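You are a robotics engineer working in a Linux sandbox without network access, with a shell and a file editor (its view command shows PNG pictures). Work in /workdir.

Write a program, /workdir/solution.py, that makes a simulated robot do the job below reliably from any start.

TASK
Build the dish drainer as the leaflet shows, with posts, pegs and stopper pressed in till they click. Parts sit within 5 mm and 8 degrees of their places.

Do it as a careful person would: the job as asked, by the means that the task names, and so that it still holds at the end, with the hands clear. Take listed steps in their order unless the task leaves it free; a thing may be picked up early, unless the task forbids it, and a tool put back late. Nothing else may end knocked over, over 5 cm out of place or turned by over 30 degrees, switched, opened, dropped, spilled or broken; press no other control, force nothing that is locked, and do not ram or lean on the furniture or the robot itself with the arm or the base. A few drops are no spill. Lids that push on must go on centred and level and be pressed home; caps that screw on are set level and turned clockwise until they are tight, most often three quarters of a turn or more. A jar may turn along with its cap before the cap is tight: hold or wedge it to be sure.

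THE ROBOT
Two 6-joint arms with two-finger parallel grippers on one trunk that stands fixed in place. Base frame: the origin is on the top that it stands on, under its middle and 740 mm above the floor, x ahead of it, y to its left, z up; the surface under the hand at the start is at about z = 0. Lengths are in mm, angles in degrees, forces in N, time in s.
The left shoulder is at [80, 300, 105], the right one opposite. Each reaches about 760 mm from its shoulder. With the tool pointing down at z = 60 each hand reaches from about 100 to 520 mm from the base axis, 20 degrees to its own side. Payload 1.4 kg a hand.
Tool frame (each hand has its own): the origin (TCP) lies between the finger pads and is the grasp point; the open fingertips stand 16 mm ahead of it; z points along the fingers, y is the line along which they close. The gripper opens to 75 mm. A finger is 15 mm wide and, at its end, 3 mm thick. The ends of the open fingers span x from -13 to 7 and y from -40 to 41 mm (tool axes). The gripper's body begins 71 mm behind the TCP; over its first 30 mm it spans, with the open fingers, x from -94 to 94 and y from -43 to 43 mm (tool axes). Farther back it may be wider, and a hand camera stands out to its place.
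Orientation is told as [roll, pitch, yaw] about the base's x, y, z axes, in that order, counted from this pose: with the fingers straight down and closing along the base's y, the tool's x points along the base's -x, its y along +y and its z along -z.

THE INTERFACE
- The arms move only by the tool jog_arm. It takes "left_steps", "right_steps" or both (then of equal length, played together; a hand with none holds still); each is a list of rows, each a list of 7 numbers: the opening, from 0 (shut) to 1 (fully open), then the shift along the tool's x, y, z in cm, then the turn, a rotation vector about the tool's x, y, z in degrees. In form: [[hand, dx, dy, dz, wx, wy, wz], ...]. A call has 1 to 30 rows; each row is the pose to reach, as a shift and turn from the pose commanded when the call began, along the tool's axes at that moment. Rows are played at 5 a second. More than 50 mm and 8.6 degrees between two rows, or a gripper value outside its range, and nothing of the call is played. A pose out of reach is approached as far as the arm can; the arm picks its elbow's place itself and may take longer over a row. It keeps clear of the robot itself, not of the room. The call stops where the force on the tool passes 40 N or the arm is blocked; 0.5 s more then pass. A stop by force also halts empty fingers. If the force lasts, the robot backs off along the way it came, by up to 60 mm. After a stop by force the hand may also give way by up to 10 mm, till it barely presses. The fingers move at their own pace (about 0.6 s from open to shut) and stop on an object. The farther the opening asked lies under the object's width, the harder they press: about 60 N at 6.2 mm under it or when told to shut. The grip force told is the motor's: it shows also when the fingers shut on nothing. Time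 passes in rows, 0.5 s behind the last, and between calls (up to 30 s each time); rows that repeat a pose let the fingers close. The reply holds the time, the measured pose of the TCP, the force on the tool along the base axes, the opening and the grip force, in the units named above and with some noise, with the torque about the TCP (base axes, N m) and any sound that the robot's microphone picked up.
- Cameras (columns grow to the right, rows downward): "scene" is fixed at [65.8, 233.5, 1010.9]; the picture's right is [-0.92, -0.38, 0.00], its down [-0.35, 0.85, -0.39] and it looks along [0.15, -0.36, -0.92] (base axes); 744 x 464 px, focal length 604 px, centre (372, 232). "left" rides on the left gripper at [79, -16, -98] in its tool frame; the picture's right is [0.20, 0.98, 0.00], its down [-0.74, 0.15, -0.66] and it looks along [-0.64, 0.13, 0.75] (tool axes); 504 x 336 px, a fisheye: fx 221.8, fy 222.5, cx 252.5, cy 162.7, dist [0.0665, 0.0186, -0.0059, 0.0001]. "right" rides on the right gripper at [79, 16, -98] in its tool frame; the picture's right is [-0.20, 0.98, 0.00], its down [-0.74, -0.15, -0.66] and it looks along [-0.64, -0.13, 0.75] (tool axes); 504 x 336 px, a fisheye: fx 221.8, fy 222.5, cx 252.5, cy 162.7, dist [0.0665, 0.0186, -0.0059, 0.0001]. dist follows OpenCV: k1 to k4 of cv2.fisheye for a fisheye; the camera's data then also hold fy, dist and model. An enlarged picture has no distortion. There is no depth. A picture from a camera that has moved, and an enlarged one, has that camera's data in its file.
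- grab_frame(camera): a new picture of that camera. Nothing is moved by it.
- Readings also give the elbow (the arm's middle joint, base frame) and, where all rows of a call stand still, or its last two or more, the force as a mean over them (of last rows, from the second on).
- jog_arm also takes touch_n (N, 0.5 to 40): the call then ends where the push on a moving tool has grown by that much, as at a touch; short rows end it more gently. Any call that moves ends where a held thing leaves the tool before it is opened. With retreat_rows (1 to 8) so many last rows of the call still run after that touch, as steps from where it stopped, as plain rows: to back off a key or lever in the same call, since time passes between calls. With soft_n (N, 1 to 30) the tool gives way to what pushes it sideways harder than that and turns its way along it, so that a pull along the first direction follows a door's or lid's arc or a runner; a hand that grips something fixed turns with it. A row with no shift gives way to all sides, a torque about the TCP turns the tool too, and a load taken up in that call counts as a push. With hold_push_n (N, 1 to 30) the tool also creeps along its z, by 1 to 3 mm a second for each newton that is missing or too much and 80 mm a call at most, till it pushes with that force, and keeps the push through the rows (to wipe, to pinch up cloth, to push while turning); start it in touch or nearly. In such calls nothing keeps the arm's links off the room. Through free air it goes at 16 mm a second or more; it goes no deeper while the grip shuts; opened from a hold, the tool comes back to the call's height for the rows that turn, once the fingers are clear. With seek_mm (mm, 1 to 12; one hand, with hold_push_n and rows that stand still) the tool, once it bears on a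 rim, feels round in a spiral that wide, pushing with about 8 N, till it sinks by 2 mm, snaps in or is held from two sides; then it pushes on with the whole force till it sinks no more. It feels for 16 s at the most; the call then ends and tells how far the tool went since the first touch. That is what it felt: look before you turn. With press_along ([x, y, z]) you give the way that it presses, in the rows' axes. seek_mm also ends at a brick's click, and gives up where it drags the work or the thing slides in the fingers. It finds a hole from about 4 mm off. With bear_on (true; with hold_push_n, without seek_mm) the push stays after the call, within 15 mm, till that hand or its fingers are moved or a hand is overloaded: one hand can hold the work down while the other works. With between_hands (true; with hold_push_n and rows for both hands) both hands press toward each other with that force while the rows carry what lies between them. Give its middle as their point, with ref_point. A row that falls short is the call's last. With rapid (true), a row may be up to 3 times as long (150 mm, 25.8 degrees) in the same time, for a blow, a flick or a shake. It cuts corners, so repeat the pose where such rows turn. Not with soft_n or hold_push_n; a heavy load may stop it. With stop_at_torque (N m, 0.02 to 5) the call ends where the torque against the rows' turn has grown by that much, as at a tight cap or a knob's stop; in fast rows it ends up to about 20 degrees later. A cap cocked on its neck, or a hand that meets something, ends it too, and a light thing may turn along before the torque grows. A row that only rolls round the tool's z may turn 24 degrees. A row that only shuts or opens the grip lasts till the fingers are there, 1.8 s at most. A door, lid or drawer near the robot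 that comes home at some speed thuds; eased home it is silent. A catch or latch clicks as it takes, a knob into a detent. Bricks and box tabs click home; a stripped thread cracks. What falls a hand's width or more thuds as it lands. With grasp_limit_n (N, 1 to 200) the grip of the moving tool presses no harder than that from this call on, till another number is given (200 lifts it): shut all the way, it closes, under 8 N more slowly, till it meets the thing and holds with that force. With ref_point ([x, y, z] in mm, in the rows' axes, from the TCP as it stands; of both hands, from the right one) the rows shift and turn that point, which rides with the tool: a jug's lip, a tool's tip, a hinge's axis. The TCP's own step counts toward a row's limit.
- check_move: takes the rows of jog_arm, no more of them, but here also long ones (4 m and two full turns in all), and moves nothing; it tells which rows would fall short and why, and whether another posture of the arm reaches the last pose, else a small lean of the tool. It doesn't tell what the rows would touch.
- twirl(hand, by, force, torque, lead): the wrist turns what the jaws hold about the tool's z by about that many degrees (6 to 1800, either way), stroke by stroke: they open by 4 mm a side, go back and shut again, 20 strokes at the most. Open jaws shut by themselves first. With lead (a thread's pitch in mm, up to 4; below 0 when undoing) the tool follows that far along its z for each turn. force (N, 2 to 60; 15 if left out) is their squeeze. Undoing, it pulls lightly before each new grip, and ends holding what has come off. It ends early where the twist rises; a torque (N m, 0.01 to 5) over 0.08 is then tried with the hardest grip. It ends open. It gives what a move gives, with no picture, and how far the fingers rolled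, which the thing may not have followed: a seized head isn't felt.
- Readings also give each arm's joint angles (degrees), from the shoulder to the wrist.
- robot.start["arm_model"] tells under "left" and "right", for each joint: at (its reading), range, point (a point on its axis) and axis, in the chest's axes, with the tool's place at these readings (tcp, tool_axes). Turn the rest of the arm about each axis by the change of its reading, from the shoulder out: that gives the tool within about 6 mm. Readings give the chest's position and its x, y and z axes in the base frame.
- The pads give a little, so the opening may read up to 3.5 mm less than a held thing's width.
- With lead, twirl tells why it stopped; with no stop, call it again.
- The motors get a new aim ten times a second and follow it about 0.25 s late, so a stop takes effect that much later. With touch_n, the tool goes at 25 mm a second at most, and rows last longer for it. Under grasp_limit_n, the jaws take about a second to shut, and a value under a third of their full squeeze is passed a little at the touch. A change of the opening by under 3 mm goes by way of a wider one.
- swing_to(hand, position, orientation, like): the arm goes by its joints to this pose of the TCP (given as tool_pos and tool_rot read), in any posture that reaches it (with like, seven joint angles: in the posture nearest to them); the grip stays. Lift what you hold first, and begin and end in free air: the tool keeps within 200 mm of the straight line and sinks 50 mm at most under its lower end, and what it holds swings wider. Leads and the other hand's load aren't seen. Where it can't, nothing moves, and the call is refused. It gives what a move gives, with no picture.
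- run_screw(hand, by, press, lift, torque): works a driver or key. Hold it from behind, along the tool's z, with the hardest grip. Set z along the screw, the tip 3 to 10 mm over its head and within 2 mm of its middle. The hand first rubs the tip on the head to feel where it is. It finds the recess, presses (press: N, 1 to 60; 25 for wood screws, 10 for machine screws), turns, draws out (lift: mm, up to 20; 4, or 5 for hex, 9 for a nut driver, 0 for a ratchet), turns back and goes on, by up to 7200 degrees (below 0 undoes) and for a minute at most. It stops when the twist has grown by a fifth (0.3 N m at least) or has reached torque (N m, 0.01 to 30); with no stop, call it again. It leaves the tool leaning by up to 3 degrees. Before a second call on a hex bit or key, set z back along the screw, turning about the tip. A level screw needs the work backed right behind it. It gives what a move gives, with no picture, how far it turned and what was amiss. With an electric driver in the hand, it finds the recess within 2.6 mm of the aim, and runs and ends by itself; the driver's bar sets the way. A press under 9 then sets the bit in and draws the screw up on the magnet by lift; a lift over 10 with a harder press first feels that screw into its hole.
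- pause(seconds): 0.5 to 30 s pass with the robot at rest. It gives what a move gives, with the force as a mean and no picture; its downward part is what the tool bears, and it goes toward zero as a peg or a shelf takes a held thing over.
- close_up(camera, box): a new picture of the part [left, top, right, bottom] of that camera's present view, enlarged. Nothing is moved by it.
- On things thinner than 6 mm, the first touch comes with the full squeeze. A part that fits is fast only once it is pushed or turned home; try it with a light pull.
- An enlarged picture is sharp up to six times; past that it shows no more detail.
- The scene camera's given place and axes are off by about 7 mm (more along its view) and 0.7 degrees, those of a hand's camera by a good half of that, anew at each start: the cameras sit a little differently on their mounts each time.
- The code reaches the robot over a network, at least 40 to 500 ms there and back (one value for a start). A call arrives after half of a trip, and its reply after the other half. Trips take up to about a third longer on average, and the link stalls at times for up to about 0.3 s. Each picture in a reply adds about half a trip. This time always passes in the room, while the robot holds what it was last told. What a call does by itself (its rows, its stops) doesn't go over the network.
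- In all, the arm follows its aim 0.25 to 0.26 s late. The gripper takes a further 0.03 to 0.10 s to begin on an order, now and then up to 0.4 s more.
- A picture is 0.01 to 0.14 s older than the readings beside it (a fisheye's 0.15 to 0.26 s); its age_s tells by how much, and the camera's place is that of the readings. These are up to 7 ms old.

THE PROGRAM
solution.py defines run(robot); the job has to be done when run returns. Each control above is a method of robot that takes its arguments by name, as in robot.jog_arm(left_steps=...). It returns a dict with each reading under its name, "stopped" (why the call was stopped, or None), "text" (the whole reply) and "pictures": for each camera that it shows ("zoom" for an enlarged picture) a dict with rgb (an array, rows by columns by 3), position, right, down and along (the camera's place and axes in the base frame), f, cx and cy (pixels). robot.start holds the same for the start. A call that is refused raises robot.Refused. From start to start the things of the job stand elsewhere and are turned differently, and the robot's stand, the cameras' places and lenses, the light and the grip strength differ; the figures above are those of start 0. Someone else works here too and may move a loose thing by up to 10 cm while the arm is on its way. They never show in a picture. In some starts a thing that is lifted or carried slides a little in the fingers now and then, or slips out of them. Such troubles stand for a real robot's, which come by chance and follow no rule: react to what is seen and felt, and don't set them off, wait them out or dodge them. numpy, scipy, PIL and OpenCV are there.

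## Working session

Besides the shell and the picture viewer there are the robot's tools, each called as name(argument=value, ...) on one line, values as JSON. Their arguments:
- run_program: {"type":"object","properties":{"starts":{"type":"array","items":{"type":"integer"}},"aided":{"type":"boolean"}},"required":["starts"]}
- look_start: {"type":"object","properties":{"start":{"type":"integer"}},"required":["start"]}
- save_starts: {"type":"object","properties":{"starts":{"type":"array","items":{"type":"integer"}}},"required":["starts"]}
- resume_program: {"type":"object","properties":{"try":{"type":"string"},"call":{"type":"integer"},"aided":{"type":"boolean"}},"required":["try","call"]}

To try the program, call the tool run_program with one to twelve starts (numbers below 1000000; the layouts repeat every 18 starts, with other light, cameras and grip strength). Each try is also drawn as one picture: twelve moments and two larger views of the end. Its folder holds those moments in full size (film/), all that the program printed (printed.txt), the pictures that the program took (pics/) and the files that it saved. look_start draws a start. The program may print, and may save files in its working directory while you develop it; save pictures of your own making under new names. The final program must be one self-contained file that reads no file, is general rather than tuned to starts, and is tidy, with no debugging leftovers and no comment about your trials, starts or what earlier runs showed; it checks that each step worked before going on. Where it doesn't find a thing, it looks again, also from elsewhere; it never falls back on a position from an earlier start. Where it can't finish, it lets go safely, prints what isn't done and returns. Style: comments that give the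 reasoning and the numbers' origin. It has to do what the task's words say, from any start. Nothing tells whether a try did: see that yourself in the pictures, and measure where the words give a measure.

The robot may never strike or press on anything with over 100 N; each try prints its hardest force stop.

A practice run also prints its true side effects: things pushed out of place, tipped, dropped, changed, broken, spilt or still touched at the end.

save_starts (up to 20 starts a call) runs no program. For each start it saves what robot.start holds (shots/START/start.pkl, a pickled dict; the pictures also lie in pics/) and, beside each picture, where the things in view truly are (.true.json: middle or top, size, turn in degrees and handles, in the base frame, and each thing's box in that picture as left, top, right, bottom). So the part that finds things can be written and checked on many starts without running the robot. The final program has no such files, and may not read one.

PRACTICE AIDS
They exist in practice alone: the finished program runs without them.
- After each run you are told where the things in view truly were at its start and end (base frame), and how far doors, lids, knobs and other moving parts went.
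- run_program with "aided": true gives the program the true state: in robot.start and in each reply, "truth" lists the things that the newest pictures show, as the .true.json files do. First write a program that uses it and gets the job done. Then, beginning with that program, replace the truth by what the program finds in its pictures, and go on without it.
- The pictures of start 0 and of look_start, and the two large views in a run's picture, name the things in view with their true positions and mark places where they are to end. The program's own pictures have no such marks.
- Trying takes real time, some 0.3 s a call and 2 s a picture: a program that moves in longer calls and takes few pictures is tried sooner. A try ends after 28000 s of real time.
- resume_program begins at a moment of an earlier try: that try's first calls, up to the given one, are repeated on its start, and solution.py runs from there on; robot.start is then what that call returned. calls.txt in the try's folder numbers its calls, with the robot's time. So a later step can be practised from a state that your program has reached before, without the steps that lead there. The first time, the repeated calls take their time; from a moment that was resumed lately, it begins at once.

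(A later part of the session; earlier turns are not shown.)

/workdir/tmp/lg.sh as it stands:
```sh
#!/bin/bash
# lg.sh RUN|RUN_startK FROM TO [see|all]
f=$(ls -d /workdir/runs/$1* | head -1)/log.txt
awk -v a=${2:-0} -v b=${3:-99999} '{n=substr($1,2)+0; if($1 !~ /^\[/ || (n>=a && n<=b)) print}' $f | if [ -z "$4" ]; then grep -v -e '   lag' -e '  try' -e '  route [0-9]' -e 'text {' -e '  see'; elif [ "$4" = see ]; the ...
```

```bash
cd /workdir && tmp/lg.sh 042_start164 305 440 see
```

```text
[305 1153]   text {'touch_n': 12} | 
[305 1153]  sunk [[-0.0, 0.6, 8.9], [-0.0, 0.6, 9.0]] [0.3 0.9 0.8]
[306 1157]   text {'hold_push_n': 5, 'press_along': [-0.04078256847830026, -0.01505462960505169, 0.9990546232492833]} | 
[306 1157]  pushed [[0.1, -0.6, 0.0], [0.1, -0.6, 0.2]] [-2.7  0.1  1.3] True
[306 1157]  in [[0.1, -0.6, 0.0], [0.1, -0.6, 0.2]] [-2.7  0.1  1.3] True
[310 1163]   see right tray 0.71 168 [-0.15 -0.84  0.46  0.04  0.01  0.02] [ 423.85 -212.2    -0.95] True
[310 1164]   see right cup 0.84 107 [-0.24 -0.69 -0.22 -0.45 -0.42  0.04] [ 389.25 -315.96    4.02] True
[310 1164] MARK done 14 cup
[311 1171] PLAN long rail right 7.6 [-97.3    0.    19.86] [-0.5   0.   -0.87] [ 269.29 -261.55   -0.07] [0. 0. 1.] 18 
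[312 1173]  near 1.0 19.7
[314 1182]   see right tray 0.71 325 [-0.16  0.04 -0.55 -0.15 -0.03  0.04] [ 424.28 -212.19   -0.99] True
[314 1182]   see right rack 0.93 68 [ 0.06  1.95 -1.46  0.1   0.09  0.17] [ 449.62 -503.82    0.04] True
[314 1182]   see right long rail 1.0 62 [-0.39  0.25 -0.06 -0.02  0.01 -0.02] [ 202.41 -221.83    0.01] True
[314 1182]   WIDER long rail 0.06 6
[314 1182]   see right long rail 0.5 48 [  0.08 -12.5   -1.72   0.09  -0.29   0.24] [ 281.36 -260.13   -1.74] True
[314 1182]  pre [ -0.6  -12.1    1.37  -0.06  -0.53  -0.47]
[316 1186]   see right tray 0.72 324 [ 0.58  0.03 -0.19  0.01 -0.02 -0.08] [ 424.8  -213.77   -0.7 ] True
[316 1186]   see right long rail 1.0 67 [-0.2   0.28  0.03 -0.01 -0.   -0.  ] [ 202.39 -221.87    0.  ] True
[316 1186]   see right long rail 0.77 85 [ 0.01  0.17 -0.11 -0.   -0.09 -0.11] [ 281.32 -260.16   -1.84] True
[316 1187]  pre [-0.16  1.7   0.64 -0.45 -0.22 -0.04]
[317 1191]  at [ 0.21 -0.24 -0.36  0.01  0.24 -0.1 ] [-1.1  0.6  1.2]
[318 1193]  shut 17.0 [ 0.06 -0.11 -0.26  0.03  0.14  0.05] [-2.1 -0.6  0.4]
[319 1195]  put cost [2.82]
[319 1195]  near 1.4 16.2
[322 1215]   WIDER tray 0.02 3
[322 1215]   see right tray 0.61 134 [-17.35  20.76   0.97  -0.02   0.4   -7.82] [ 445.45 -196.9    -0.1 ] True
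[322 1216]   see right long rail 0.62 36 [ 0.1   0.4  -0.31  0.06 -0.07  0.19] [ 508.   -215.87  107.36] True
[322 1216]  tips [[8.1, 1.1, 48.8], [11.0, -39.2, 44.9]] 2.15
[324 1220]   see scene tray 0.44 158 [ 0.06  0.38  0.11  0.02 -0.02  0.  ] [ 445.45 -196.9    -0.09] False
[324 1221]   see scene long rail 0.68 141 [ 0.22 -0.04 -0.26  0.06  0.18 -0.14] [ 507.95 -216.12  107.13] True
[324 1221]  above [[8.2, 0.8, 48.1], [11.0, -39.1, 45.1]] 2.01
[327 1232]   see left tray 0.78 523 [-0.61  1.9   2.26  0.18 -0.07  0.28] [ 446.17 -197.56    0.19] True
[327 1232]   see left rack 0.91 117 [ 0.61 -0.14  1.08 -0.11 -0.02  0.06] [ 449.27 -504.6     0.05] True
[327 1232]   see left long rail 1.0 51 [-0.03  0.11 -0.02 -0.   -0.01  0.02] [ 202.55 -222.14   -0.  ] True
[327 1232]   see left short rail 1.0 73 [-0.12 -0.46 -0.34 -0.01  0.03 -0.04] [322.92 -13.72   0.01] True
[327 1232]   see left tray 0.77 131 [-0.14  0.01  0.14  0.05 -0.    0.05] [ 446.12 -196.98    0.16] True
[327 1232]   see left long rail 0.11 7 [-0.03 -0.12 -0.3   0.02  0.19 -0.08] [ 508.1  -216.19  106.53] False
[328 1236]   see left tray 0.99 76 [ 0.1  -0.12  0.05 -0.14 -0.06 -0.03] [ 446.   -197.07    0.19] True
[328 1236]   see left long rail 0.01 3 [-0.09 -0.33 -0.83 -0.04  0.34 -0.14] [ 508.02 -216.28  106.53] False
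[328 1236]  aside [[8.2, 0.1, 47.4], [11.0, -39.3, 44.2]] 1.74 True
[329 1240]  aim  [[0.3, -2.0, 36.2], [0.3, -1.3, 35.4]]
[330 1243]   see right tray 0.67 141 [-0.99  0.18 -0.01  0.07  0.1   0.06] [ 446.03 -197.04    0.16] True
[330 1244]  tips [[1.1, -2.2, 36.3], [1.1, -1.2, 35.0]] 1.73
[331 1247]  aim  [[-0.2, -2.7, 38.7], [-0.2, -1.6, 38.2]]
[332 1249]   see right tray 0.73 151 [-0.34 -0.09 -0.16  0.02  0.03  0.  ] [ 446.02 -197.04    0.13] True
[332 1249]  tips [[0.1, -2.6, 38.9], [0.1, -1.5, 38.2]] 1.72
[333 1252]  aim  [[0.1, -0.7, 41.8], [0.1, 0.3, 40.1]]
[334 1254]   see right tray 0.69 136 [-0.14 -0.03 -0.08 -0.02  0.02  0.03] [ 446.02 -197.04    0.12] True
[334 1255]  tips [[0.2, -0.7, 42.0], [0.2, 0.3, 40.1]] 1.72
[335 1262]   text {'touch_n': 12} | 
[336 1264]   see right tray 0.72 141 [ 0.33  0.05 -1.4  -0.14 -0.18 -0.06] [ 446.02 -197.01    0.11] True
[336 1265]   see right long rail 0.71 52 [ 0.09  0.35 -0.22  0.02  0.08  0.17] [ 529.98 -204.99   85.28] True
[338 1271]   see scene tray 0.87 310 [ 0.48 -0.12 -0.52 -0.19 -0.09 -0.06] [ 445.87 -197.42   -0.13] True
[338 1272]   see scene long rail 0.59 125 [ 0.2   0.1  -0.06  0.01  0.29 -0.14] [ 529.99 -205.65   84.95] True
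[338 1272]  above [[-4.4, 1.0, 20.2], [-4.3, 0.3, 29.4]] 1.2
[339 1275]   see left tray 0.8 146 [-0.   -0.15 -0.08  0.   -0.01  0.1 ] [ 445.87 -197.45   -0.06] True
[339 1275]   see left long rail 0.07 4 [-0.03  0.12  0.65  0.04 -0.23  0.06] [ 529.98 -205.66   85.01] False
[339 1276]  half [[-4.4, 1.0, 20.1], [-4.3, 0.4, 29.4]] [ 3.7 -0.9  5.2]
[339 1276]  in [[-4.5, 1.0, 19.2], [-4.4, 0.4, 27.2]] [ 3.7 -0.9  5.2] False
[342 1284]   see right tray 0.67 126 [-0.59 -0.    0.21 -0.03  0.09  0.02] [ 445.99 -197.14   -0.04] True
[342 1285]   see right long rail 0.68 50 [ 0.02  0.13  0.11 -0.04  0.07  0.07] [ 529.77 -205.5   106.41] True
[342 1286]  tips [[-4.3, 0.6, 41.6], [-4.2, -0.2, 50.7]] 1.35
[344 1291]   see scene tray 0.89 350 [ 0.42 -0.09 -0.11 -0.08 -0.05 -0.05] [ 445.82 -197.49   -0.07] True
[344 1291]   see scene long rail 0.62 132 [ 0.19  0.08 -0.08  0.05  0.19 -0.1 ] [ 529.72 -206.03  106.27] True
[344 1292]  above [[-4.2, 0.5, 41.1], [-4.1, -0.0, 51.1]] 1.22
[345 1295]   see left tray 0.82 579 [ 0.01 -0.2  -0.31  0.06  0.01  0.08] [ 445.83 -197.53   -0.13] True
[345 1295]   see left rack 0.88 115 [ 0.06 -0.07  0.41 -0.04 -0.01  0.02] [ 449.15 -504.66    0.06] True
[345 1295]   see left long rail 1.0 49 [-0.1   0.17  0.07 -0.   -0.01  0.05] [ 202.5  -222.14   -0.01] True
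[345 1295]   see left short rail 0.99 72 [-0.14 -0.41 -0.15 -0.    0.01 -0.02] [323.01 -13.85  -0.  ] True
[345 1295]   see left tray 0.82 156 [-0.08 -0.01  0.02  0.02  0.    0.08] [ 445.89 -197.33   -0.17] True
[345 1295]   see left long rail 0.0 0 [-0.02  0.01 -0.01  0.    0.    0.  ] [ 529.75 -205.88  106.25] False
[346 1299]   see left tray 0.96 74 [ 0.11 -0.08  0.09 -0.03 -0.05 -0.05] [ 445.83 -197.38   -0.11] True
[346 1299]   see left long rail 0.01 4 [-0.15  0.   -0.26  0.02  0.09  0.01] [ 529.71 -205.92  106.26] False
[346 1300]  aside [[-4.2, 0.5, 41.0], [-4.0, 0.1, 51.1]] 1.15 True
[347 1303]  aim  [[0.5, -0.4, 38.2], [0.5, -0.1, 36.9]]
[348 1305]   see right tray 0.67 139 [-0.31  0.38 -0.03  0.03  0.04 -0.05] [ 445.84 -197.36   -0.12] True
[348 1305]  tips [[0.6, -0.6, 38.2], [0.6, -0.5, 36.7]] 1.13
[349 1313]   text {'touch_n': 12} | 
[350 1316]   see right tray 0.7 134 [ 0.83 -0.05 -1.29 -0.12 -0.25 -0.02] [ 445.85 -197.35   -0.13] True
[350 1316]   see right long rail 0.68 49 [ 0.05 -0.02 -0.06  0.04 -0.05  0.  ] [ 530.53 -204.34   84.3 ] True
[352 1323]   see scene tray 0.87 314 [ 0.06  0.04 -0.03 -0.05 -0.02 -0.01] [ 445.87 -197.41   -0.12] True
[352 1324]   see scene long rail 0.61 128 [ 0.04  0.04 -0.17  0.    0.15 -0.07] [ 530.55 -204.45   84.13] True
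[352 1324]  above [[-5.7, 1.8, 18.3], [-5.5, 0.3, 29.7]] 1.1
[353 1328]   see left tray 0.77 147 [-0.14 -0.1  -0.08  0.01  0.01  0.06] [ 445.86 -197.39   -0.1 ] True
[353 1328]   see left long rail 0.08 5 [ 0.01  0.06  0.39  0.04 -0.14  0.03] [ 530.54 -204.42   84.16] False
[353 1328]  half [[-5.7, 1.8, 18.2], [-5.5, 0.3, 29.8]] [ 3.9 -0.6  5.2]
[353 1328]  in [[-5.3, 1.8, 17.5], [-5.1, 0.3, 27.6]] [ 3.9 -0.6  5.2] False
[356 1337]   see right tray 0.67 125 [-0.07 -0.01  0.08 -0.01  0.04  0.06] [ 445.87 -197.41   -0.09] True
[356 1337]   see right long rail 0.65 48 [ 0.1   0.07 -0.02  0.01 -0.03  0.03] [ 531.03 -204.5   109.18] True
[356 1338]  tips [[-5.8, 1.9, 44.3], [-5.6, 0.7, 53.7]] 1.39
[358 1344]   see scene tray 0.9 352 [ 0.12  0.12 -0.06 -0.03 -0.03 -0.  ] [ 445.95 -197.53   -0.09] True
[358 1345]   see scene long rail 0.61 132 [ 0.04  0.03 -0.07  0.    0.1  -0.05] [ 531.08 -204.66  109.12] True
[358 1345]  above [[-5.7, 1.7, 44.0], [-5.6, 0.8, 54.0]] 1.26
[359 1348]   see left tray 0.8 580 [-0.44  0.08 -0.15  0.04 -0.01 -0.03] [ 446.   -197.39   -0.17] True
[359 1348]   see left rack 0.92 120 [ 0.05  0.09 -0.01 -0.01 -0.01  0.  ] [ 449.15 -504.5     0.06] True
[359 1348]   see left long rail 1.0 49 [ 0.04 -0.01 -0.02 -0.   -0.    0.  ] [ 202.48 -222.1    -0.02] True
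[359 1348]   see left short rail 1.0 73 [-0.03 -0.16 -0.12 -0.    0.01 -0.02] [323.16 -13.96  -0.02] True
[359 1348]   see left tray 0.82 162 [-0.16  0.04  0.05  0.01  0.    0.02] [ 446.03 -197.4    -0.1 ] True
[359 1348]   see left long rail 0.0 0 [ 0.   -0.   -0.01 -0.    0.   -0.  ] [ 531.14 -204.58  109.15] False
[360 1351]   see left tray 0.98 82 [ 0.15 -0.08  0.14 -0.01 -0.05 -0.06] [ 445.96 -197.44   -0.03] True
[360 1352]   see left long rail 0.01 4 [ 0.19 -0.12 -0.16 -0.03  0.07 -0.06] [ 531.11 -204.62  109.16] False
[360 1352]  aside [[-5.7, 1.9, 43.9], [-5.6, 0.7, 54.0]] 1.18 True
[361 1356]  aim  [[0.3, -0.4, 36.7], [0.3, -0.5, 35.1]]
[362 1359]   see right tray 0.69 146 [-0.28  0.15  0.26 -0.02  0.09  0.01] [ 445.98 -197.45   -0.01] True
[362 1360]  tips [[0.5, -0.5, 36.7], [0.5, -0.5, 34.8]] 1.17
[363 1367]   text {'touch_n': 12} | 
[364 1370]   see right tray 0.68 136 [ 0.45 -0.08 -1.52 -0.1  -0.23  0.02] [ 445.99 -197.44   -0.02] True
[364 1370]   see right long rail 0.68 48 [ 0.08 -0.04 -0.05  0.03 -0.03  0.  ] [ 530.49 -205.58   85.25] True
[366 1377]   see scene tray 0.87 315 [ 0.07  0.01 -0.04 -0.05 -0.02 -0.  ] [ 445.99 -197.49   -0.02] True
[366 1377]   see scene long rail 0.6 126 [ 0.05 -0.02 -0.28 -0.02  0.13 -0.05] [ 530.46 -205.67   84.96] True
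[366 1377]  above [[-4.5, 1.4, 19.8], [-4.4, 0.5, 29.8]] 1.13
[367 1381]   see left tray 0.82 157 [-0.14 -0.04  0.01  0.01 -0.01  0.02] [ 445.98 -197.47    0.01] True
[367 1381]   see left long rail 0.08 5 [-0.06  0.06  0.24  0.03 -0.08  0.03] [ 530.45 -205.65   84.99] False
[367 1382]  half [[-4.5, 1.5, 19.8], [-4.4, 0.5, 29.8]] [ 5.  -0.8  4.2]
[367 1382]  in [[-4.5, 1.6, 18.8], [-4.4, 0.4, 27.6]] [ 5.  -0.8  4.2] False
[370 1392]   see right tray 0.69 130 [-0.31  0.07 -0.02 -0.02  0.02  0.04] [ 446.11 -197.26    0.  ] True
[370 1393]   see right long rail 0.67 48 [ 0.11  0.07 -0.04  0.01 -0.02  0.05] [ 530.44 -205.04  108.87] True
[370 1393]  tips [[-5.0, 0.8, 44.7], [-4.9, 0.3, 52.6]] 1.38
[372 1400]   see scene tray 0.89 351 [ 0.3  -0.05 -0.07 -0.03 -0.02 -0.02] [ 446.   -197.51   -0.01] True
[372 1400]   see scene long rail 0.62 132 [ 0.01  0.03 -0.04 -0.01  0.09 -0.05] [ 530.41 -205.29  108.79] True
[372 1400]  above [[-5.0, 0.8, 44.5], [-4.9, 0.4, 52.7]] 1.25
[373 1403]   see left tray 0.82 579 [ 0.03 -0.07 -0.11  0.05 -0.01  0.04] [ 446.01 -197.56   -0.04] True
[373 1403]   see left rack 0.92 121 [-0.04 -0.03  0.2  -0.02 -0.01  0.  ] [ 449.02 -504.68    0.07] True
[373 1403]   see left long rail 1.0 49 [-0.01  0.09  0.02 -0.   -0.    0.01] [ 202.5  -222.15   -0.02] True
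[373 1403]   see left short rail 1.0 73 [-0.05 -0.24 -0.09 -0.    0.01 -0.03] [323.28 -14.07  -0.03] True
[373 1403]   see left tray 0.77 153 [-0.07 -0.01  0.04  0.03  0.01  0.02] [ 446.05 -197.52   -0.03] True
[373 1403]   see left long rail 0.01 1 [-0.02 -0.09 -0.39 -0.02  0.15 -0.04] [ 530.43 -205.31  108.81] False
[374 1406]   see left tray 0.99 80 [ 0.15 -0.09  0.13 -0.01 -0.04 -0.07] [ 445.98 -197.56    0.02] True
[374 1406]   see left long rail 0.01 4 [-0.01  0.01  0.01  0.01 -0.01  0.01] [ 530.4  -205.35  108.81] False
[374 1407]  aside [[-5.0, 0.9, 44.4], [-4.9, 0.5, 52.7]] 1.18 True
[375 1410]  aim  [[0.2, -1.7, 37.7], [0.3, -1.1, 35.9]]
[376 1413]   see right tray 0.72 151 [-0.07  0.19 -0.    0.03  0.01 -0.03] [ 445.98 -197.57    0.01] True
[376 1414]  tips [[0.3, -1.8, 37.7], [0.3, -1.3, 35.9]] 1.17
[377 1418]  aim  [[-0.2, -0.6, 40.2], [-0.2, -0.4, 39.2]]
[378 1420]   see right tray 0.68 139 [-0.07 -0.1  -0.05 -0.02  0.03  0.06] [ 445.98 -197.57    0.01] True
[378 1420]  tips [[-0.1, -0.7, 40.3], [-0.1, -0.2, 39.2]] 1.17
[379 1429]   text {'touch_n': 12} | 
[380 1432]   see right tray 0.72 138 [ 0.41 -0.21 -1.27 -0.1  -0.24  0.04] [ 445.99 -197.56    0.01] True
[380 1432]   see right long rail 0.71 50 [ 0.1  -0.02  0.    0.01 -0.03  0.  ] [ 530.97 -205.29   84.92] True
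[382 1438]   see scene tray 0.87 319 [ 0.02  0.05 -0.   -0.03 -0.   -0.01] [ 446.01 -197.6     0.01] True
[382 1438]   see scene long rail 0.6 126 [ 0.01  0.01 -0.17 -0.01  0.1  -0.05] [ 530.98 -205.34   84.75] True
[382 1439]  above [[-5.1, 1.6, 19.2], [-4.9, 1.2, 29.9]] 1.11
[383 1442]   see left tray 0.78 149 [0.03 0.08 0.13 0.02 0.   0.01] [ 446.02 -197.58    0.03] True
[383 1442]   see left long rail 0.13 8 [ 0.01  0.04  0.26  0.03 -0.09  0.02] [ 530.98 -205.32   84.77] False
[383 1442]  half [[-5.1, 1.6, 19.2], [-4.9, 1.2, 29.8]] [ 4.  -0.7  5.6]
[383 1442]  in [[-5.1, 1.6, 18.4], [-4.9, 0.9, 27.8]] [ 4.  -0.7  5.6] False
[385 1448] TROUBLE the long rail does not go in
[385 1448] MARK trouble
[390 1456]  put cost [3.6]
[390 1456]  near 1.2 16.1
[393 1468]   see right tray 0.71 142 [ 0.57  0.64 -0.21  0.01 -0.01 -0.01] [ 446.46 -198.06    0.01] True
[393 1468]   see right long rail 0.65 47 [ 0.19 -0.01 -0.05 -0.02 -0.03 -0.05] [ 529.13 -210.36  104.33] True
[393 1468]  tips [[-0.2, -0.3, 44.3], [-0.2, -0.5, 43.9]] 1.36
[395 1472]   see scene tray 0.87 348 [-0.31 -0.29 -0.05 -0.05 -0.01  0.07] [ 446.22 -197.73    0.  ] True
[395 1473]   see scene long rail 0.59 127 [-0.15 -0.35 -0.86 -0.07 -0.01  0.07] [ 528.71 -209.75  103.41] True
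[395 1473]  above [[-0.3, -0.5, 43.4], [-0.3, -0.7, 43.0]] 1.21
[396 1476]  aim  [[0.3, -0.5, 37.9], [0.3, 0.1, 36.4]]
[397 1478]   see right tray 0.71 145 [-0.08 -0.2  -0.09 -0.05 -0.    0.  ] [ 446.14 -197.7     0.  ] True
[397 1478]  tips [[0.4, -0.4, 38.0], [0.4, 0.2, 36.5]] 1.18
[398 1486]   text {'touch_n': 12} | 
[399 1488]   see right tray 0.73 135 [ 0.43 -0.47 -1.48 -0.17 -0.3  -0.05] [ 446.15 -197.7    -0.  ] True
[399 1488]   see right long rail 0.7 50 [ 0.1   0.15 -0.1   0.04 -0.04  0.03] [ 531.14 -205.12   84.49] True
[401 1494]   see scene tray 0.87 319 [-0.04  0.06 -0.01 -0.04 -0.    0.  ] [ 446.2 -197.7    0. ] True
[401 1494]   see scene long rail 0.59 124 [ 0.03 -0.04 -0.31 -0.02  0.11 -0.04] [ 531.12 -205.14   84.18] True
[401 1495]  above [[-5.3, 1.7, 17.7], [-5.0, 0.8, 30.3]] 1.09
[401 1495]  half [[-5.3, 1.7, 17.7], [-5.0, 0.8, 30.3]] [ 4.9 -0.5  4.2]
[401 1495]  in [[-5.2, 1.4, 16.9], [-5.0, 0.7, 27.9]] [ 4.9 -0.5  4.2] False
[404 1502]   see right tray 0.77 119 [-0.76 -0.16  0.12 -0.02  0.05  0.02] [ 446.21 -197.13    0.01] True
[404 1502]   see right long rail 0.7 52 [ 0.1   0.07  0.16 -0.07  0.05  0.02] [ 532.18 -204.51  112.01] True
[404 1503]  tips [[-5.6, 2.4, 45.5], [-5.3, 1.6, 58.2]] 1.34
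[406 1507]   see scene tray 0.89 344 [ 0.43  0.04 -0.05 -0.01 -0.01 -0.06] [ 446.17 -197.52    0.  ] True
[406 1507]   see scene long rail 0.63 133 [-0.05 -0.07 -0.14 -0.05 -0.03  0.02] [ 532.15 -204.8   111.84] True
[406 1507]  above [[-5.8, 2.5, 45.4], [-5.5, 1.6, 57.9]] 1.19
[408 1514]   see left tray 0.75 576 [ 1.45 -3.47 -1.45 -0.26  0.1  -0.35] [ 446.2  -198.07    0.06] True
[408 1514]   see left holder 1.0 84 [ 0.72  0.55  0.66  0.09 -0.15  0.07] [405.97 115.74   0.19] True
[408 1514]   see left rack 0.89 85 [ 0.1  -0.1   0.3   0.   -0.01  0.  ] [ 448.82 -505.03    0.06] True
[408 1514]   see left short rail 1.0 74 [ 0.27  0.04 -0.19  0.03 -0.08 -0.09] [423.59  47.9   -0.18] True
[408 1514]   see left short rail 1.0 61 [-0.09  0.35 -0.05 -0.02  0.03 -0.05] [323.73 -14.46  -0.05] True
[408 1515]   see left tray 0.6 142 [-0.14 -0.08 -0.07  0.01 -0.03  0.05] [ 446.24 -198.13   -0.07] True
[408 1515]   see left long rail 0.05 5 [ 0.03  0.13  0.7   0.03 -0.26  0.06] [ 532.37 -205.52  111.67] False
[409 1517]   see left tray 1.0 43 [ 0.07  0.02  0.14  0.04 -0.05 -0.01] [ 446.25 -198.14   -0.03] True
[409 1518]   see left long rail 0.1 46 [ 0.1   0.58  3.    0.16 -1.17  0.26] [ 532.36 -205.5   111.68] False
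[409 1518]  aside [[-5.8, 2.6, 45.3], [-5.5, 1.7, 57.8]] 1.11 True
[410 1521]  aim  [[0.2, -0.3, 35.5], [0.2, -0.3, 35.3]]
[411 1523]   see right tray 0.7 148 [-0.19  0.27 -0.12  0.03  0.   -0.02] [ 446.28 -198.13   -0.05] True
[411 1525]  tips [[0.3, -0.5, 35.6], [0.3, -0.6, 35.3]] 1.09
[412 1530]   text {'touch_n': 12} | 
[413 1532]   see right tray 0.69 133 [ 0.55 -0.32 -1.35 -0.15 -0.2  -0.03] [ 446.29 -198.13   -0.06] True
[413 1533]   see right long rail 0.73 51 [ 0.04  0.01 -0.07  0.06 -0.07 -0.02] [ 530.55 -206.19   85.76] True
[415 1538]   see scene tray 0.86 299 [-0.    0.06 -0.01 -0.03 -0.   -0.  ] [ 446.32 -198.14   -0.07] True
[415 1538]   see scene long rail 0.59 124 [ 0.02 -0.01 -0.24 -0.01  0.11 -0.05] [ 530.54 -206.21   85.51] True
[415 1539]  above [[-4.6, 1.3, 20.7], [-4.5, -0.0, 30.1]] 1.06
[416 1542]   see left tray 0.55 132 [-0.16 -0.04 -0.02 -0.   -0.01  0.02] [ 446.3  -198.11   -0.06] True
[416 1542]   see left long rail 0.01 1 [ 0.01 -0.02 -0.16 -0.01  0.05 -0.01] [ 530.53 -206.18   85.53] False
[416 1543]  half [[-4.6, 1.3, 20.7], [-4.5, -0.0, 30.1]] [ 5.7 -0.2  4.5]
[416 1543]  in [[-4.4, 1.1, 19.8], [-4.3, -0.1, 28.0]] [ 5.7 -0.2  4.5] False
[419 1550]   see right tray 0.69 127 [-0.03 -0.18  0.01 -0.02  0.02 -0.01] [ 446.18 -198.11   -0.05] True
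[419 1550]   see right long rail 0.7 49 [-0.04  0.06  0.08 -0.04  0.06  0.01] [ 531.31 -206.06  109.94] True
[419 1551]  tips [[-5.0, 1.7, 45.3], [-4.9, 0.8, 54.4]] 1.32
[421 1555]   see scene tray 0.88 334 [ 0.01  0.18 -0.04 -0.01 -0.01  0.03] [ 446.33 -198.14   -0.06] True
[421 1555]   see scene long rail 0.61 132 [-0.07 -0.09 -0.23 -0.03  0.01  0.01] [ 531.31 -205.98  109.73] True
[421 1555]  above [[-5.1, 1.6, 45.0], [-4.9, 0.7, 54.2]] 1.19
[422 1558]   see left tray 0.75 582 [ 0.21  0.13  0.41  0.04 -0.   -0.  ] [ 446.34 -198.17    0.01] True
[422 1558]   see left holder 1.0 83 [ 0.18  0.01  0.14  0.01 -0.05  0.05] [406.47 115.55   0.26] True
[422 1558]   see left rack 0.91 86 [ 0.07 -0.21  0.7  -0.03 -0.03 -0.  ] [ 448.88 -505.11    0.08] True
[422 1558]   see left short rail 1.0 74 [ 0.07  0.02 -0.13  0.02 -0.06 -0.07] [423.61  47.84  -0.21] True
[422 1558]   see left short rail 1.0 61 [-0.02  0.19 -0.06 -0.01  0.02 -0.03] [323.7  -14.47  -0.05] True
[422 1559]   see left tray 0.59 140 [-0.16 -0.03  0.    0.02 -0.    0.01] [ 446.32 -198.11   -0.12] True
[422 1559]   see left long rail 0.06 6 [ 0.04  0.15  0.79  0.03 -0.29  0.07] [ 531.32 -205.98  109.71] False
[423 1562]   see left tray 1.0 43 [ 0.08  0.02  0.13  0.04 -0.05 -0.02] [ 446.32 -198.13   -0.09] True
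[423 1562]   see left long rail 0.05 22 [ 0.02  0.07  0.31  0.06 -0.11  0.03] [ 531.32 -205.98  109.72] False
[423 1562]  aside [[-5.1, 1.7, 45.0], [-4.9, 0.8, 54.2]] 1.12 True
[424 1565]  aim  [[-0.8, 1.1, 37.6], [-0.8, 0.5, 37.8]]
[425 1567]   see right tray 0.69 133 [-0.12 -0.05 -0.13 -0.01  0.01  0.03] [ 446.32 -198.12   -0.09] True
[425 1568]  tips [[-0.7, 1.0, 37.7], [-0.7, 0.6, 37.9]] 1.11
[426 1575]   text {'touch_n': 12} | 
[427 1577]   see right tray 0.69 134 [ 0.55 -0.22 -1.38 -0.12 -0.21  0.01] [ 446.33 -198.12   -0.1 ] True
[427 1578]   see right long rail 0.72 50 [ 0.05  0.03 -0.06  0.04 -0.05  0.01] [ 531.02 -205.55   84.83] True
[429 1585]   see scene tray 0.87 302 [-0.02  0.06 -0.   -0.03 -0.   -0.  ] [ 446.36 -198.12   -0.11] True
[429 1585]   see scene long rail 0.6 127 [ 0.04  0.06 -0.09  0.02  0.14 -0.07] [ 531.07 -205.61   84.74] True
[429 1585]  above [[-5.3, 1.8, 19.3], [-5.1, 0.4, 29.9]] 1.07
[430 1590]   see left tray 0.56 133 [-0.31  0.01 -0.11 -0.01 -0.02  0.04] [ 446.36 -198.08   -0.1 ] True
[430 1590]   see left long rail 0.03 3 [-0.03 -0.14 -1.04 -0.09  0.37 -0.08] [ 531.06 -205.58   84.75] False
[430 1590]  half [[-5.3, 1.8, 19.3], [-5.1, 0.4, 29.9]] [ 4.7 -0.2  4.9]
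[430 1590]  in [[-5.1, 1.8, 18.4], [-5.0, 0.1, 27.7]] [ 4.7 -0.2  4.9] False
[433 1597]   see right tray 0.7 130 [-0.05 -0.35  0.02 -0.02  0.03  0.04] [ 446.09 -198.06   -0.1 ] True
[433 1597]   see right long rail 0.66 46 [ 0.1   0.04 -0.01  0.02 -0.06  0.02] [ 530.88 -205.6   110.05] True
[433 1598]  tips [[-5.3, 1.6, 45.1], [-5.1, 0.3, 54.8]] 1.38
[435 1602]   see scene tray 0.88 337 [ 0.03  0.34 -0.02 -0.01 -0.    0.  ] [ 446.4  -198.14   -0.1 ] True
[435 1602]   see scene long rail 0.62 131 [ 0.08  0.05  0.    0.02  0.1  -0.05] [ 531.07 -205.79  110.12] True
[435 1602]  above [[-5.2, 1.4, 44.9], [-5.0, 0.3, 55.1]] 1.26
[436 1605]   see left tray 0.72 566 [-0.42  0.18 -0.05 -0.02 -0.    0.03] [ 446.52 -197.97   -0.09] True
[436 1605]   see left holder 0.99 82 [-0.03  0.19  0.1   0.   -0.03  0.06] [406.61 115.6    0.31] True
[436 1605]   see left rack 0.9 88 [ 0.12 -0.02  0.21 -0.01 -0.02  0.01] [ 448.91 -505.17    0.1 ] True
[436 1605]   see left short rail 0.99 73 [ 0.05 -0.09 -0.04  0.01 -0.04 -0.04] [423.65  47.79  -0.22] True
[436 1605]   see left short rail 1.0 61 [-0.02  0.23 -0.05 -0.01  0.01 -0.01] [323.72 -14.49  -0.05] True
[436 1605]   see left tray 0.57 142 [-0.2  -0.02 -0.01  0.01 -0.02  0.04] [ 446.53 -198.01   -0.11] True
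[436 1606]   see left long rail 0.05 5 [ 0.07  0.2   1.03  0.04 -0.39  0.09] [ 531.11 -205.69  110.16] False
[437 1608]   see left tray 1.0 43 [ 0.03  0.05  0.09  0.02 -0.05  0.01] [ 446.55 -198.02   -0.09] True
[437 1609]   see left long rail 0.05 21 [ 0.03  0.08  0.39  0.03 -0.15  0.03] [ 531.11 -205.69  110.16] False
[437 1609]  aside [[-5.1, 1.3, 44.9], [-4.9, 0.3, 55.2]] 1.19 True
[438 1612]  aim  [[0.7, -2.3, 36.1], [0.7, -1.7, 35.8]]
[439 1614]   see right tray 0.72 150 [-0.65 -0.28 -0.01 -0.01  0.03  0.01] [ 446.53 -197.99   -0.09] True
[439 1615]  tips [[1.2, -2.1, 36.2], [1.2, -1.5, 35.6]] 1.17
[440 1617]  aim  [[-0.4, -2.6, 37.4], [-0.4, -1.5, 37.9]]
```

```bash
cd /workdir && export OMP_NUM_THREADS=1 OPENBLAS_NUM_THREADS=1; cat tmp/pick.py; ls runs/042_start164/ runs/042_start164/st | head -20; python3 tmp/pick.py 042_start164 3 640 311 314 316 322 324 327; tmp/lg.sh 042_start164 440 560 | cut -c1-170
```

```text
import cv2,glob,numpy as np,sys
run=glob.glob('/workdir/runs/%s*'%sys.argv[1])[0]; cols=int(sys.argv[2]); W=int(sys.argv[3]); H=W*2//3; ims=[]
for n in sys.argv[4:]:
    f=run+'/st/fit%04d.jpg'%int(n)
    i=cv2.imread(f); s=min(W/i.shape[1],H/i.shape[0]); i=cv2.resize(i,None,fx=s,fy=s,interpolation=cv2.INTER_AREA)
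    o=np.zeros((H,W,3),np.uint8); o[:i.shape[0],:i.shape[1]]=i[:H,:W]; cv2.putText(o,n,(4,18),0,0.6,(0,255,255),2); ims.append(o)
while len(ims)%cols: ims.append(ims[0]*0)
cv2.imwrite('/workdir/tmp/a.png',np.vstack([np.hstack(ims[i:i+cols]) for i in range(0,len(ims),cols)]))
runs/042_start164/:
calls.txt
film
film.png
log.txt
pics
printed.txt
rec.pkl
solution.py
st

runs/042_start164/st:
fit0008.jpg
fit0010.jpg
fit0012.jpg
fit0013.jpg
fit0019.jpg
fit0026.jpg
fit0028.jpg
fit0034.jpg
[440 1617]  aim  [[-0.4, -2.6, 37.4], [-0.4, -1.5, 37.9]]
[441 1620]  tips [[-0.4, -2.6, 37.3], [-0.4, -1.7, 37.8]] 1.18
[442 1622]  aim  [[0.2, -1.7, 41.1], [0.2, -1.1, 42.0]]
[443 1625]  tips [[-0.1, -1.7, 41.2], [-0.1, -1.1, 42.2]] 1.18
[447 1640]  above [[-5.6, -0.1, 17.8], [-5.3, -0.5, 30.0]] 1.09
[448 1643]  half [[-5.6, -0.1, 17.8], [-5.3, -0.5, 30.0]] [ 5.2 -0.9  5.7]
[448 1643]  in [[-5.2, -0.5, 17.4], [-5.0, -0.3, 27.9]] [ 5.2 -0.9  5.7] False
[450 1648] TROUBLE the long rail does not go in
[450 1648] MARK trouble
[454 1655] SET DOWN True [ 147.13 -484.28   22.46] [-0.45 -0.17 -0.88]
[460 1675] PLAN long rail right 8.9 [-111.2     0.     19.86] [-0.5   0.   -0.87] [ 239.18 -449.52    0.  ] [0. 0. 1.] 18 
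[461 1678]  near 4.5 19.7
[463 1681]   WIDER long rail 0.75 71
[463 1681]  pre [ 0.92 -1.78 -2.17 -0.11  0.    0.07]
[464 1684]  at [ 0.05  1.   -0.22  0.1   0.04  0.1 ] [0.7 1.5 2.2]
[465 1686]  shut 17.1 [-0.16  0.73 -0.8   0.06 -0.06  0.17] [1.6 1.9 4.2]
[466 1688]  put cost [4.12]
[466 1688]  near 1.4 16.1
[469 1723] TROUBLE the tray has been moved
[469 1723] MARK trouble
[474 1733] SET DOWN True [ 361.56 -318.06   20.74] [-0.13 -0.48 -0.87]
[482 1758]   review scene holder 0.05 130
[482 1759]   LOST holder
[482 1759]   review scene short rail 0.03 66
[482 1759]   LOST short rail
[482 1759]   review scene short rail 0.03 66
[482 1759]   LOST short rail
[489 1777]   lead short rail [288.29  32.03   0.  ] [0. 0. 1.] 1.0 [(1.0, 68)] True (np.float64(1.0), np.False_)
[489 1777]   lead short rail [284.98  32.43  11.17] [ 0.09 -0.03  1.  ] 0.85 [(1.0, 68)] True (np.float64(0.85), np.False_)
[489 1777]   lead short rail [275.33  33.88  19.9 ] [ 0.56 -0.82  0.16] 0.85 [(0.52, 56)] False False
[489 1777]   lead short rail [283.75  38.05   9.  ] [ 0.56 -0.83  0.  ] 1.0 [(0.56, 55)] True (np.float64(0.5636363636363636), np.False_)
[489 1777]   lead short rail [291.41  26.17   9.  ] [-0.56  0.83  0.  ] 1.0 [(0.6, 55)] True (np.float64(0.6), np.False_)
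[489 1777]   lead short rail [290.05  22.97  23.47] [-0.54  0.81 -0.25] 0.85 [(0.54, 56)] True (np.float64(0.45535714285714285), np.False_)
[489 1780]   lead short rail [288.29  32.03   0.  ] [0. 0. 1.] 1.0 [(1.0, 68)] True (np.float64(1.0), np.False_)
[489 1780]   lead short rail [284.98  32.43  11.17] [ 0.09 -0.03  1.  ] 0.85 [(1.0, 68)] True (np.float64(0.85), np.False_)
[489 1780]   lead short rail [275.33  33.88  19.9 ] [ 0.56 -0.82  0.16] 0.85 [(0.52, 56)] False False
[489 1780]   lead short rail [283.75  38.05   9.  ] [ 0.56 -0.83  0.  ] 1.0 [(0.56, 55)] True (np.float64(0.5636363636363636), np.False_)
[489 1780]   lead short rail [291.41  26.17   9.  ] [-0.56  0.83  0.  ] 1.0 [(0.6, 55)] True (np.float64(0.6), np.False_)
[489 1780]   lead short rail [290.05  22.97  23.47] [-0.54  0.81 -0.25] 0.85 [(0.54, 56)] True (np.float64(0.45535714285714285), np.False_)
[489 1781]  look at [288.29  32.03   7.  ] ['short rail', 'short rail']
[491 1792]   lead short rail [288.26  32.14   0.  ] [0. 0. 1.] 1.0 [(0.99, 94), (1.0, 68)] True (np.float64(1.1446808510638298), True)
[491 1793]   lead short rail [288.1   32.34   1.03] [ 0.01 -0.01  1.  ] 0.85 [(0.99, 94), (1.0, 68)] True (np.float64(0.9954787234042554), True)
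[491 1793]   lead short rail [290.81  27.78   9.  ] [-0.54  0.84  0.  ] 1.0 [(0.56, 81), (0.53, 55)] True (np.float64(0.5414141414141413), np.False_)
[491 1793]   lead short rail [288.26  32.14   0.  ] [0. 0. 1.] 1.0 [(0.99, 94), (1.0, 68)] True (np.float64(1.1446808510638298), True)
[491 1793]   lead short rail [288.03  32.29   1.08] [ 0.01 -0.01  1.  ] 0.85 [(0.99, 94), (1.0, 68)] True (np.float64(0.9954787234042554), True)
[491 1793]   lead short rail [284.27  36.     5.55] [ 0.55 -0.81  0.21] 0.85 [(0.99, 82), (0.56, 55)] False False
[491 1794]   lead short rail [291.98  24.48   8.48] [-0.55  0.81 -0.21] 0.85 [(1.0, 80), (0.62, 55)] False False
[491 1797]   lead short rail [288.29  32.03   0.  ] [0. 0. 1.] 1.0 [(0.0, 0), (0.0, 0)] False []
[491 1797]   lead short rail [284.98  32.43  11.17] [ 0.09 -0.03  1.  ] 0.85 [(0.0, 0), (0.0, 0)] False []
[491 1797]   lead short rail [291.41  26.17   9.  ] [-0.56  0.83  0.  ] 1.0 [(0.0, 0), (0.0, 0)] False []
[491 1797]  look at [288.29  32.03   7.  ] ['short rail']
[495 1811]   lead short rail [ 213.68 -202.81    9.  ] [-0.99  0.11  0.  ] 1.0 [(1.0, 20), (0.93, 28)] False []
[495 1811]   lead short rail [ 222.16 -192.89   36.12] [ 0.97 -0.23 -0.06] 0.85 [(0.96, 46), (0.06, 54)] True []
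[495 1812]   lead short rail [ 234.15 -200.24   33.76] [-0.97  0.22  0.08] 0.85 [(0.96, 45), (0.07, 55)] True []
[495 1812]   lead short rail [ 205.95 -186.84    5.88] [-0.04 -0.01  1.  ] 0.85 [(0.89, 53), (0.81, 63)] False []
[495 1812]  look at [408. -18.  10.] ['short rail']
[499 1826]  look at [414.  69.  10.] ['short rail']
[501 1835]   lead short rail [699.53 207.2    0.  ] [0. 0. 1.] 1.0 [(0.66, 38), (0.05, 59)] True []
[501 1835]   lead short rail [663.02 206.02   9.  ] [0.2  0.98 0.  ] 1.0 [(0.56, 32), (0.18, 45)] True []
[501 1835]   lead short rail [662.06 220.53   9.  ] [-0.2  -0.98  0.  ] 1.0 [(0.55, 33), (0.11, 44)] True []
[501 1836]   lead short rail [673.46 211.57   1.82] [0.24 0.04 0.97] 0.85 [(0.72, 40), (0.13, 60)] False []
[501 1836]   lead short rail [628.72 228.58  25.08] [-0.22 -0.97  0.11] 0.85 [(0.83, 23), (0.58, 38)] False []
[501 1836]   lead short rail [652.89 211.31  41.58] [ 0.22  0.97 -0.03] 0.85 [(0.67, 58), (0.14, 50)] True []
[501 1836]  look at [414. -66.  10.] ['short rail']
[504 1848]   lead short rail [315.91  -4.63  26.21] [-0.22 -0.02  0.98] 0.85 [(0.65, 43), (0.11, 61)] False []
[504 1849]  look at [489.   6.  10.] ['short rail']
[507 1859]  look at [336. 135.  10.] ['short rail']
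[509 1867]   lead short rail [669.99 157.77   0.  ] [0. 0. 1.] 1.0 [(0.57, 49), (0.1, 61)] True []
[509 1867]   lead short rail [723.19 185.99  12.88] [0.1  0.01 0.99] 0.85 [(0.62, 21), (0.0, 61)] True []
[509 1867]   lead short rail [650.17 134.1   20.95] [-0.52  0.86  0.01] 0.85 [(0.58, 45), (0.08, 50)] True []
[509 1867]   lead short rail [643.35 145.99  22.07] [ 0.52 -0.85 -0.01] 0.85 [(0.56, 48), (0.08, 50)] True []
[509 1868]  look at [435. 102.  10.] ['short rail']
[512 1879]   lead short rail [633.75  87.25  20.83] [0.17 0.99 0.01] 0.85 [(1.0, 39), (0.18, 50)] False []
[512 1879]   lead short rail [635.33 101.07  21.83] [-0.16 -0.99  0.01] 0.85 [(0.95, 39), (0.2, 50)] False []
[512 1879]   lead short rail [ 336.49 -393.34    1.  ] [ 0.02 -0.06  1.  ] 0.85 [(0.56, 25), (0.59, 39)] False []
[512 1880]   lead short rail [663.48  81.48   9.  ] [0.15 0.99 0.  ] 1.0 [(0.58, 36), (0.2, 49)] False []
[512 1880]   lead short rail [664.76  95.43   9.  ] [-0.15 -0.99  0.  ] 1.0 [(0.6, 35), (0.12, 49)] True []
[512 1880]   lead short rail [644.14  91.79   0.  ] [0. 0. 1.] 1.0 [(0.69, 36), (0.13, 62)] True []
[512 1881]  look at [ 213. -111.   10.] ['short rail']
[514 1890]  look at [486. -60.  10.] ['short rail']
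[516 1898]   lead short rail [312.44  -3.92  27.2 ] [-0.27  0.    0.96] 0.85 [(0.95, 22), (0.05, 59)] False []
[516 1899]  look at [393.  -9.  10.] ['short rail']
[518 1905]  look at [501.  93.  10.] ['short rail']
[520 1911]  look at [321. 135.  10.] ['short rail']
[523 1919]  look at [ 402. -150.   10.] ['short rail']
[525 1925]   lead short rail [316.61  -5.5   25.56] [-0.21 -0.03  0.98] 0.85 [(0.73, 44), (0.08, 61)] False []
[525 1926]  look at [423. 147.  10.] ['short rail']
[527 1933]   lead short rail [714.6  174.08  19.57] [-0.42  0.81 -0.41] 0.85 [(0.56, 52), (0.0, 48)] True []
[527 1933]  look at [504. -42.  10.] ['short rail']
[529 1940]  look at [393.  39.  10.] ['short rail']
[531 1948]  look at [ 216. -108.   10.] ['short rail']
[533 1954]   lead short rail [54.82 62.38 30.97] [-0.95 -0.3  -0.07] 0.85 [(0.91, 32), (0.11, 18)] False []
[533 1955]  look at [402. -84.  10.] ['short rail']
[535 1962]   lead short rail [311.41  -7.42  26.78] [-0.16 -0.01  0.99] 0.85 [(0.69, 59), (0.15, 65)] True []
[535 1962]  look at [228. -12.  10.] ['short rail']
[537 1968] TROUBLE not found: short rail
[537 1968] MARK trouble
[541 1971]   review scene tray 0.57 702
[541 1971]   review scene long rail 0.39 70
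[541 1973] PLAN long rail right 13.8 [139.     0.    19.86] [-0.5   0.   -0.87] [ 202.74 -222.24    0.03] [-0. -0.  1.] 12 
[542 1975]  near 1.4 7.2
[545 1983]  pre [-1.8   0.56 -0.28 -0.1  -0.28  0.42]
[546 1985]  at [-0.39  0.31 -0.02 -0.06 -0.1   0.1 ] [-0.1 -0.4  1. ]
[547 1986]  shut 17.1 [-0.28  0.24 -0.07  0.01 -0.11 -0.15] [-0.4 -0.1  1. ]
[548 1988]  put cost [6.85]
[548 1988]  near 2.0 -23.3
[548 1988]   route blocked [ 40.  40.  40.  40.  40.  40.  40.  40.  40.  40.  40.  40.  40.  40.  40.  40.  40.  40.  40.  40.  40.  40.  40.  40.  40.  40.  40.  40.  4
[548 1988] TROUBLE no free way for the right arm
[548 1988] MARK trouble
[553 1998]   review scene tray 0.57 697
[553 1998]   review scene long rail 0.56 97
[553 1998]  put cost [6.85]
[553 1998]  near 2.1 -23.3
[553 1998]   route blocked [ 40.  40.  40.  40.  40.  40.  40.  40.  40.  40.  40.  40.  40.  40.  40.  40.  40.  40.  40.  40.  40.  40.  40.  40.  40.  40.  40.  40.  4
[553 1998] TROUBLE no free way for the right arm
[553 1998] MARK trouble
[557 2005]   WIDER long rail 0.62 75
[557 2006] SET DOWN True [ 182.79 -115.07   21.56] [-0.2   0.37 -0.91]
```

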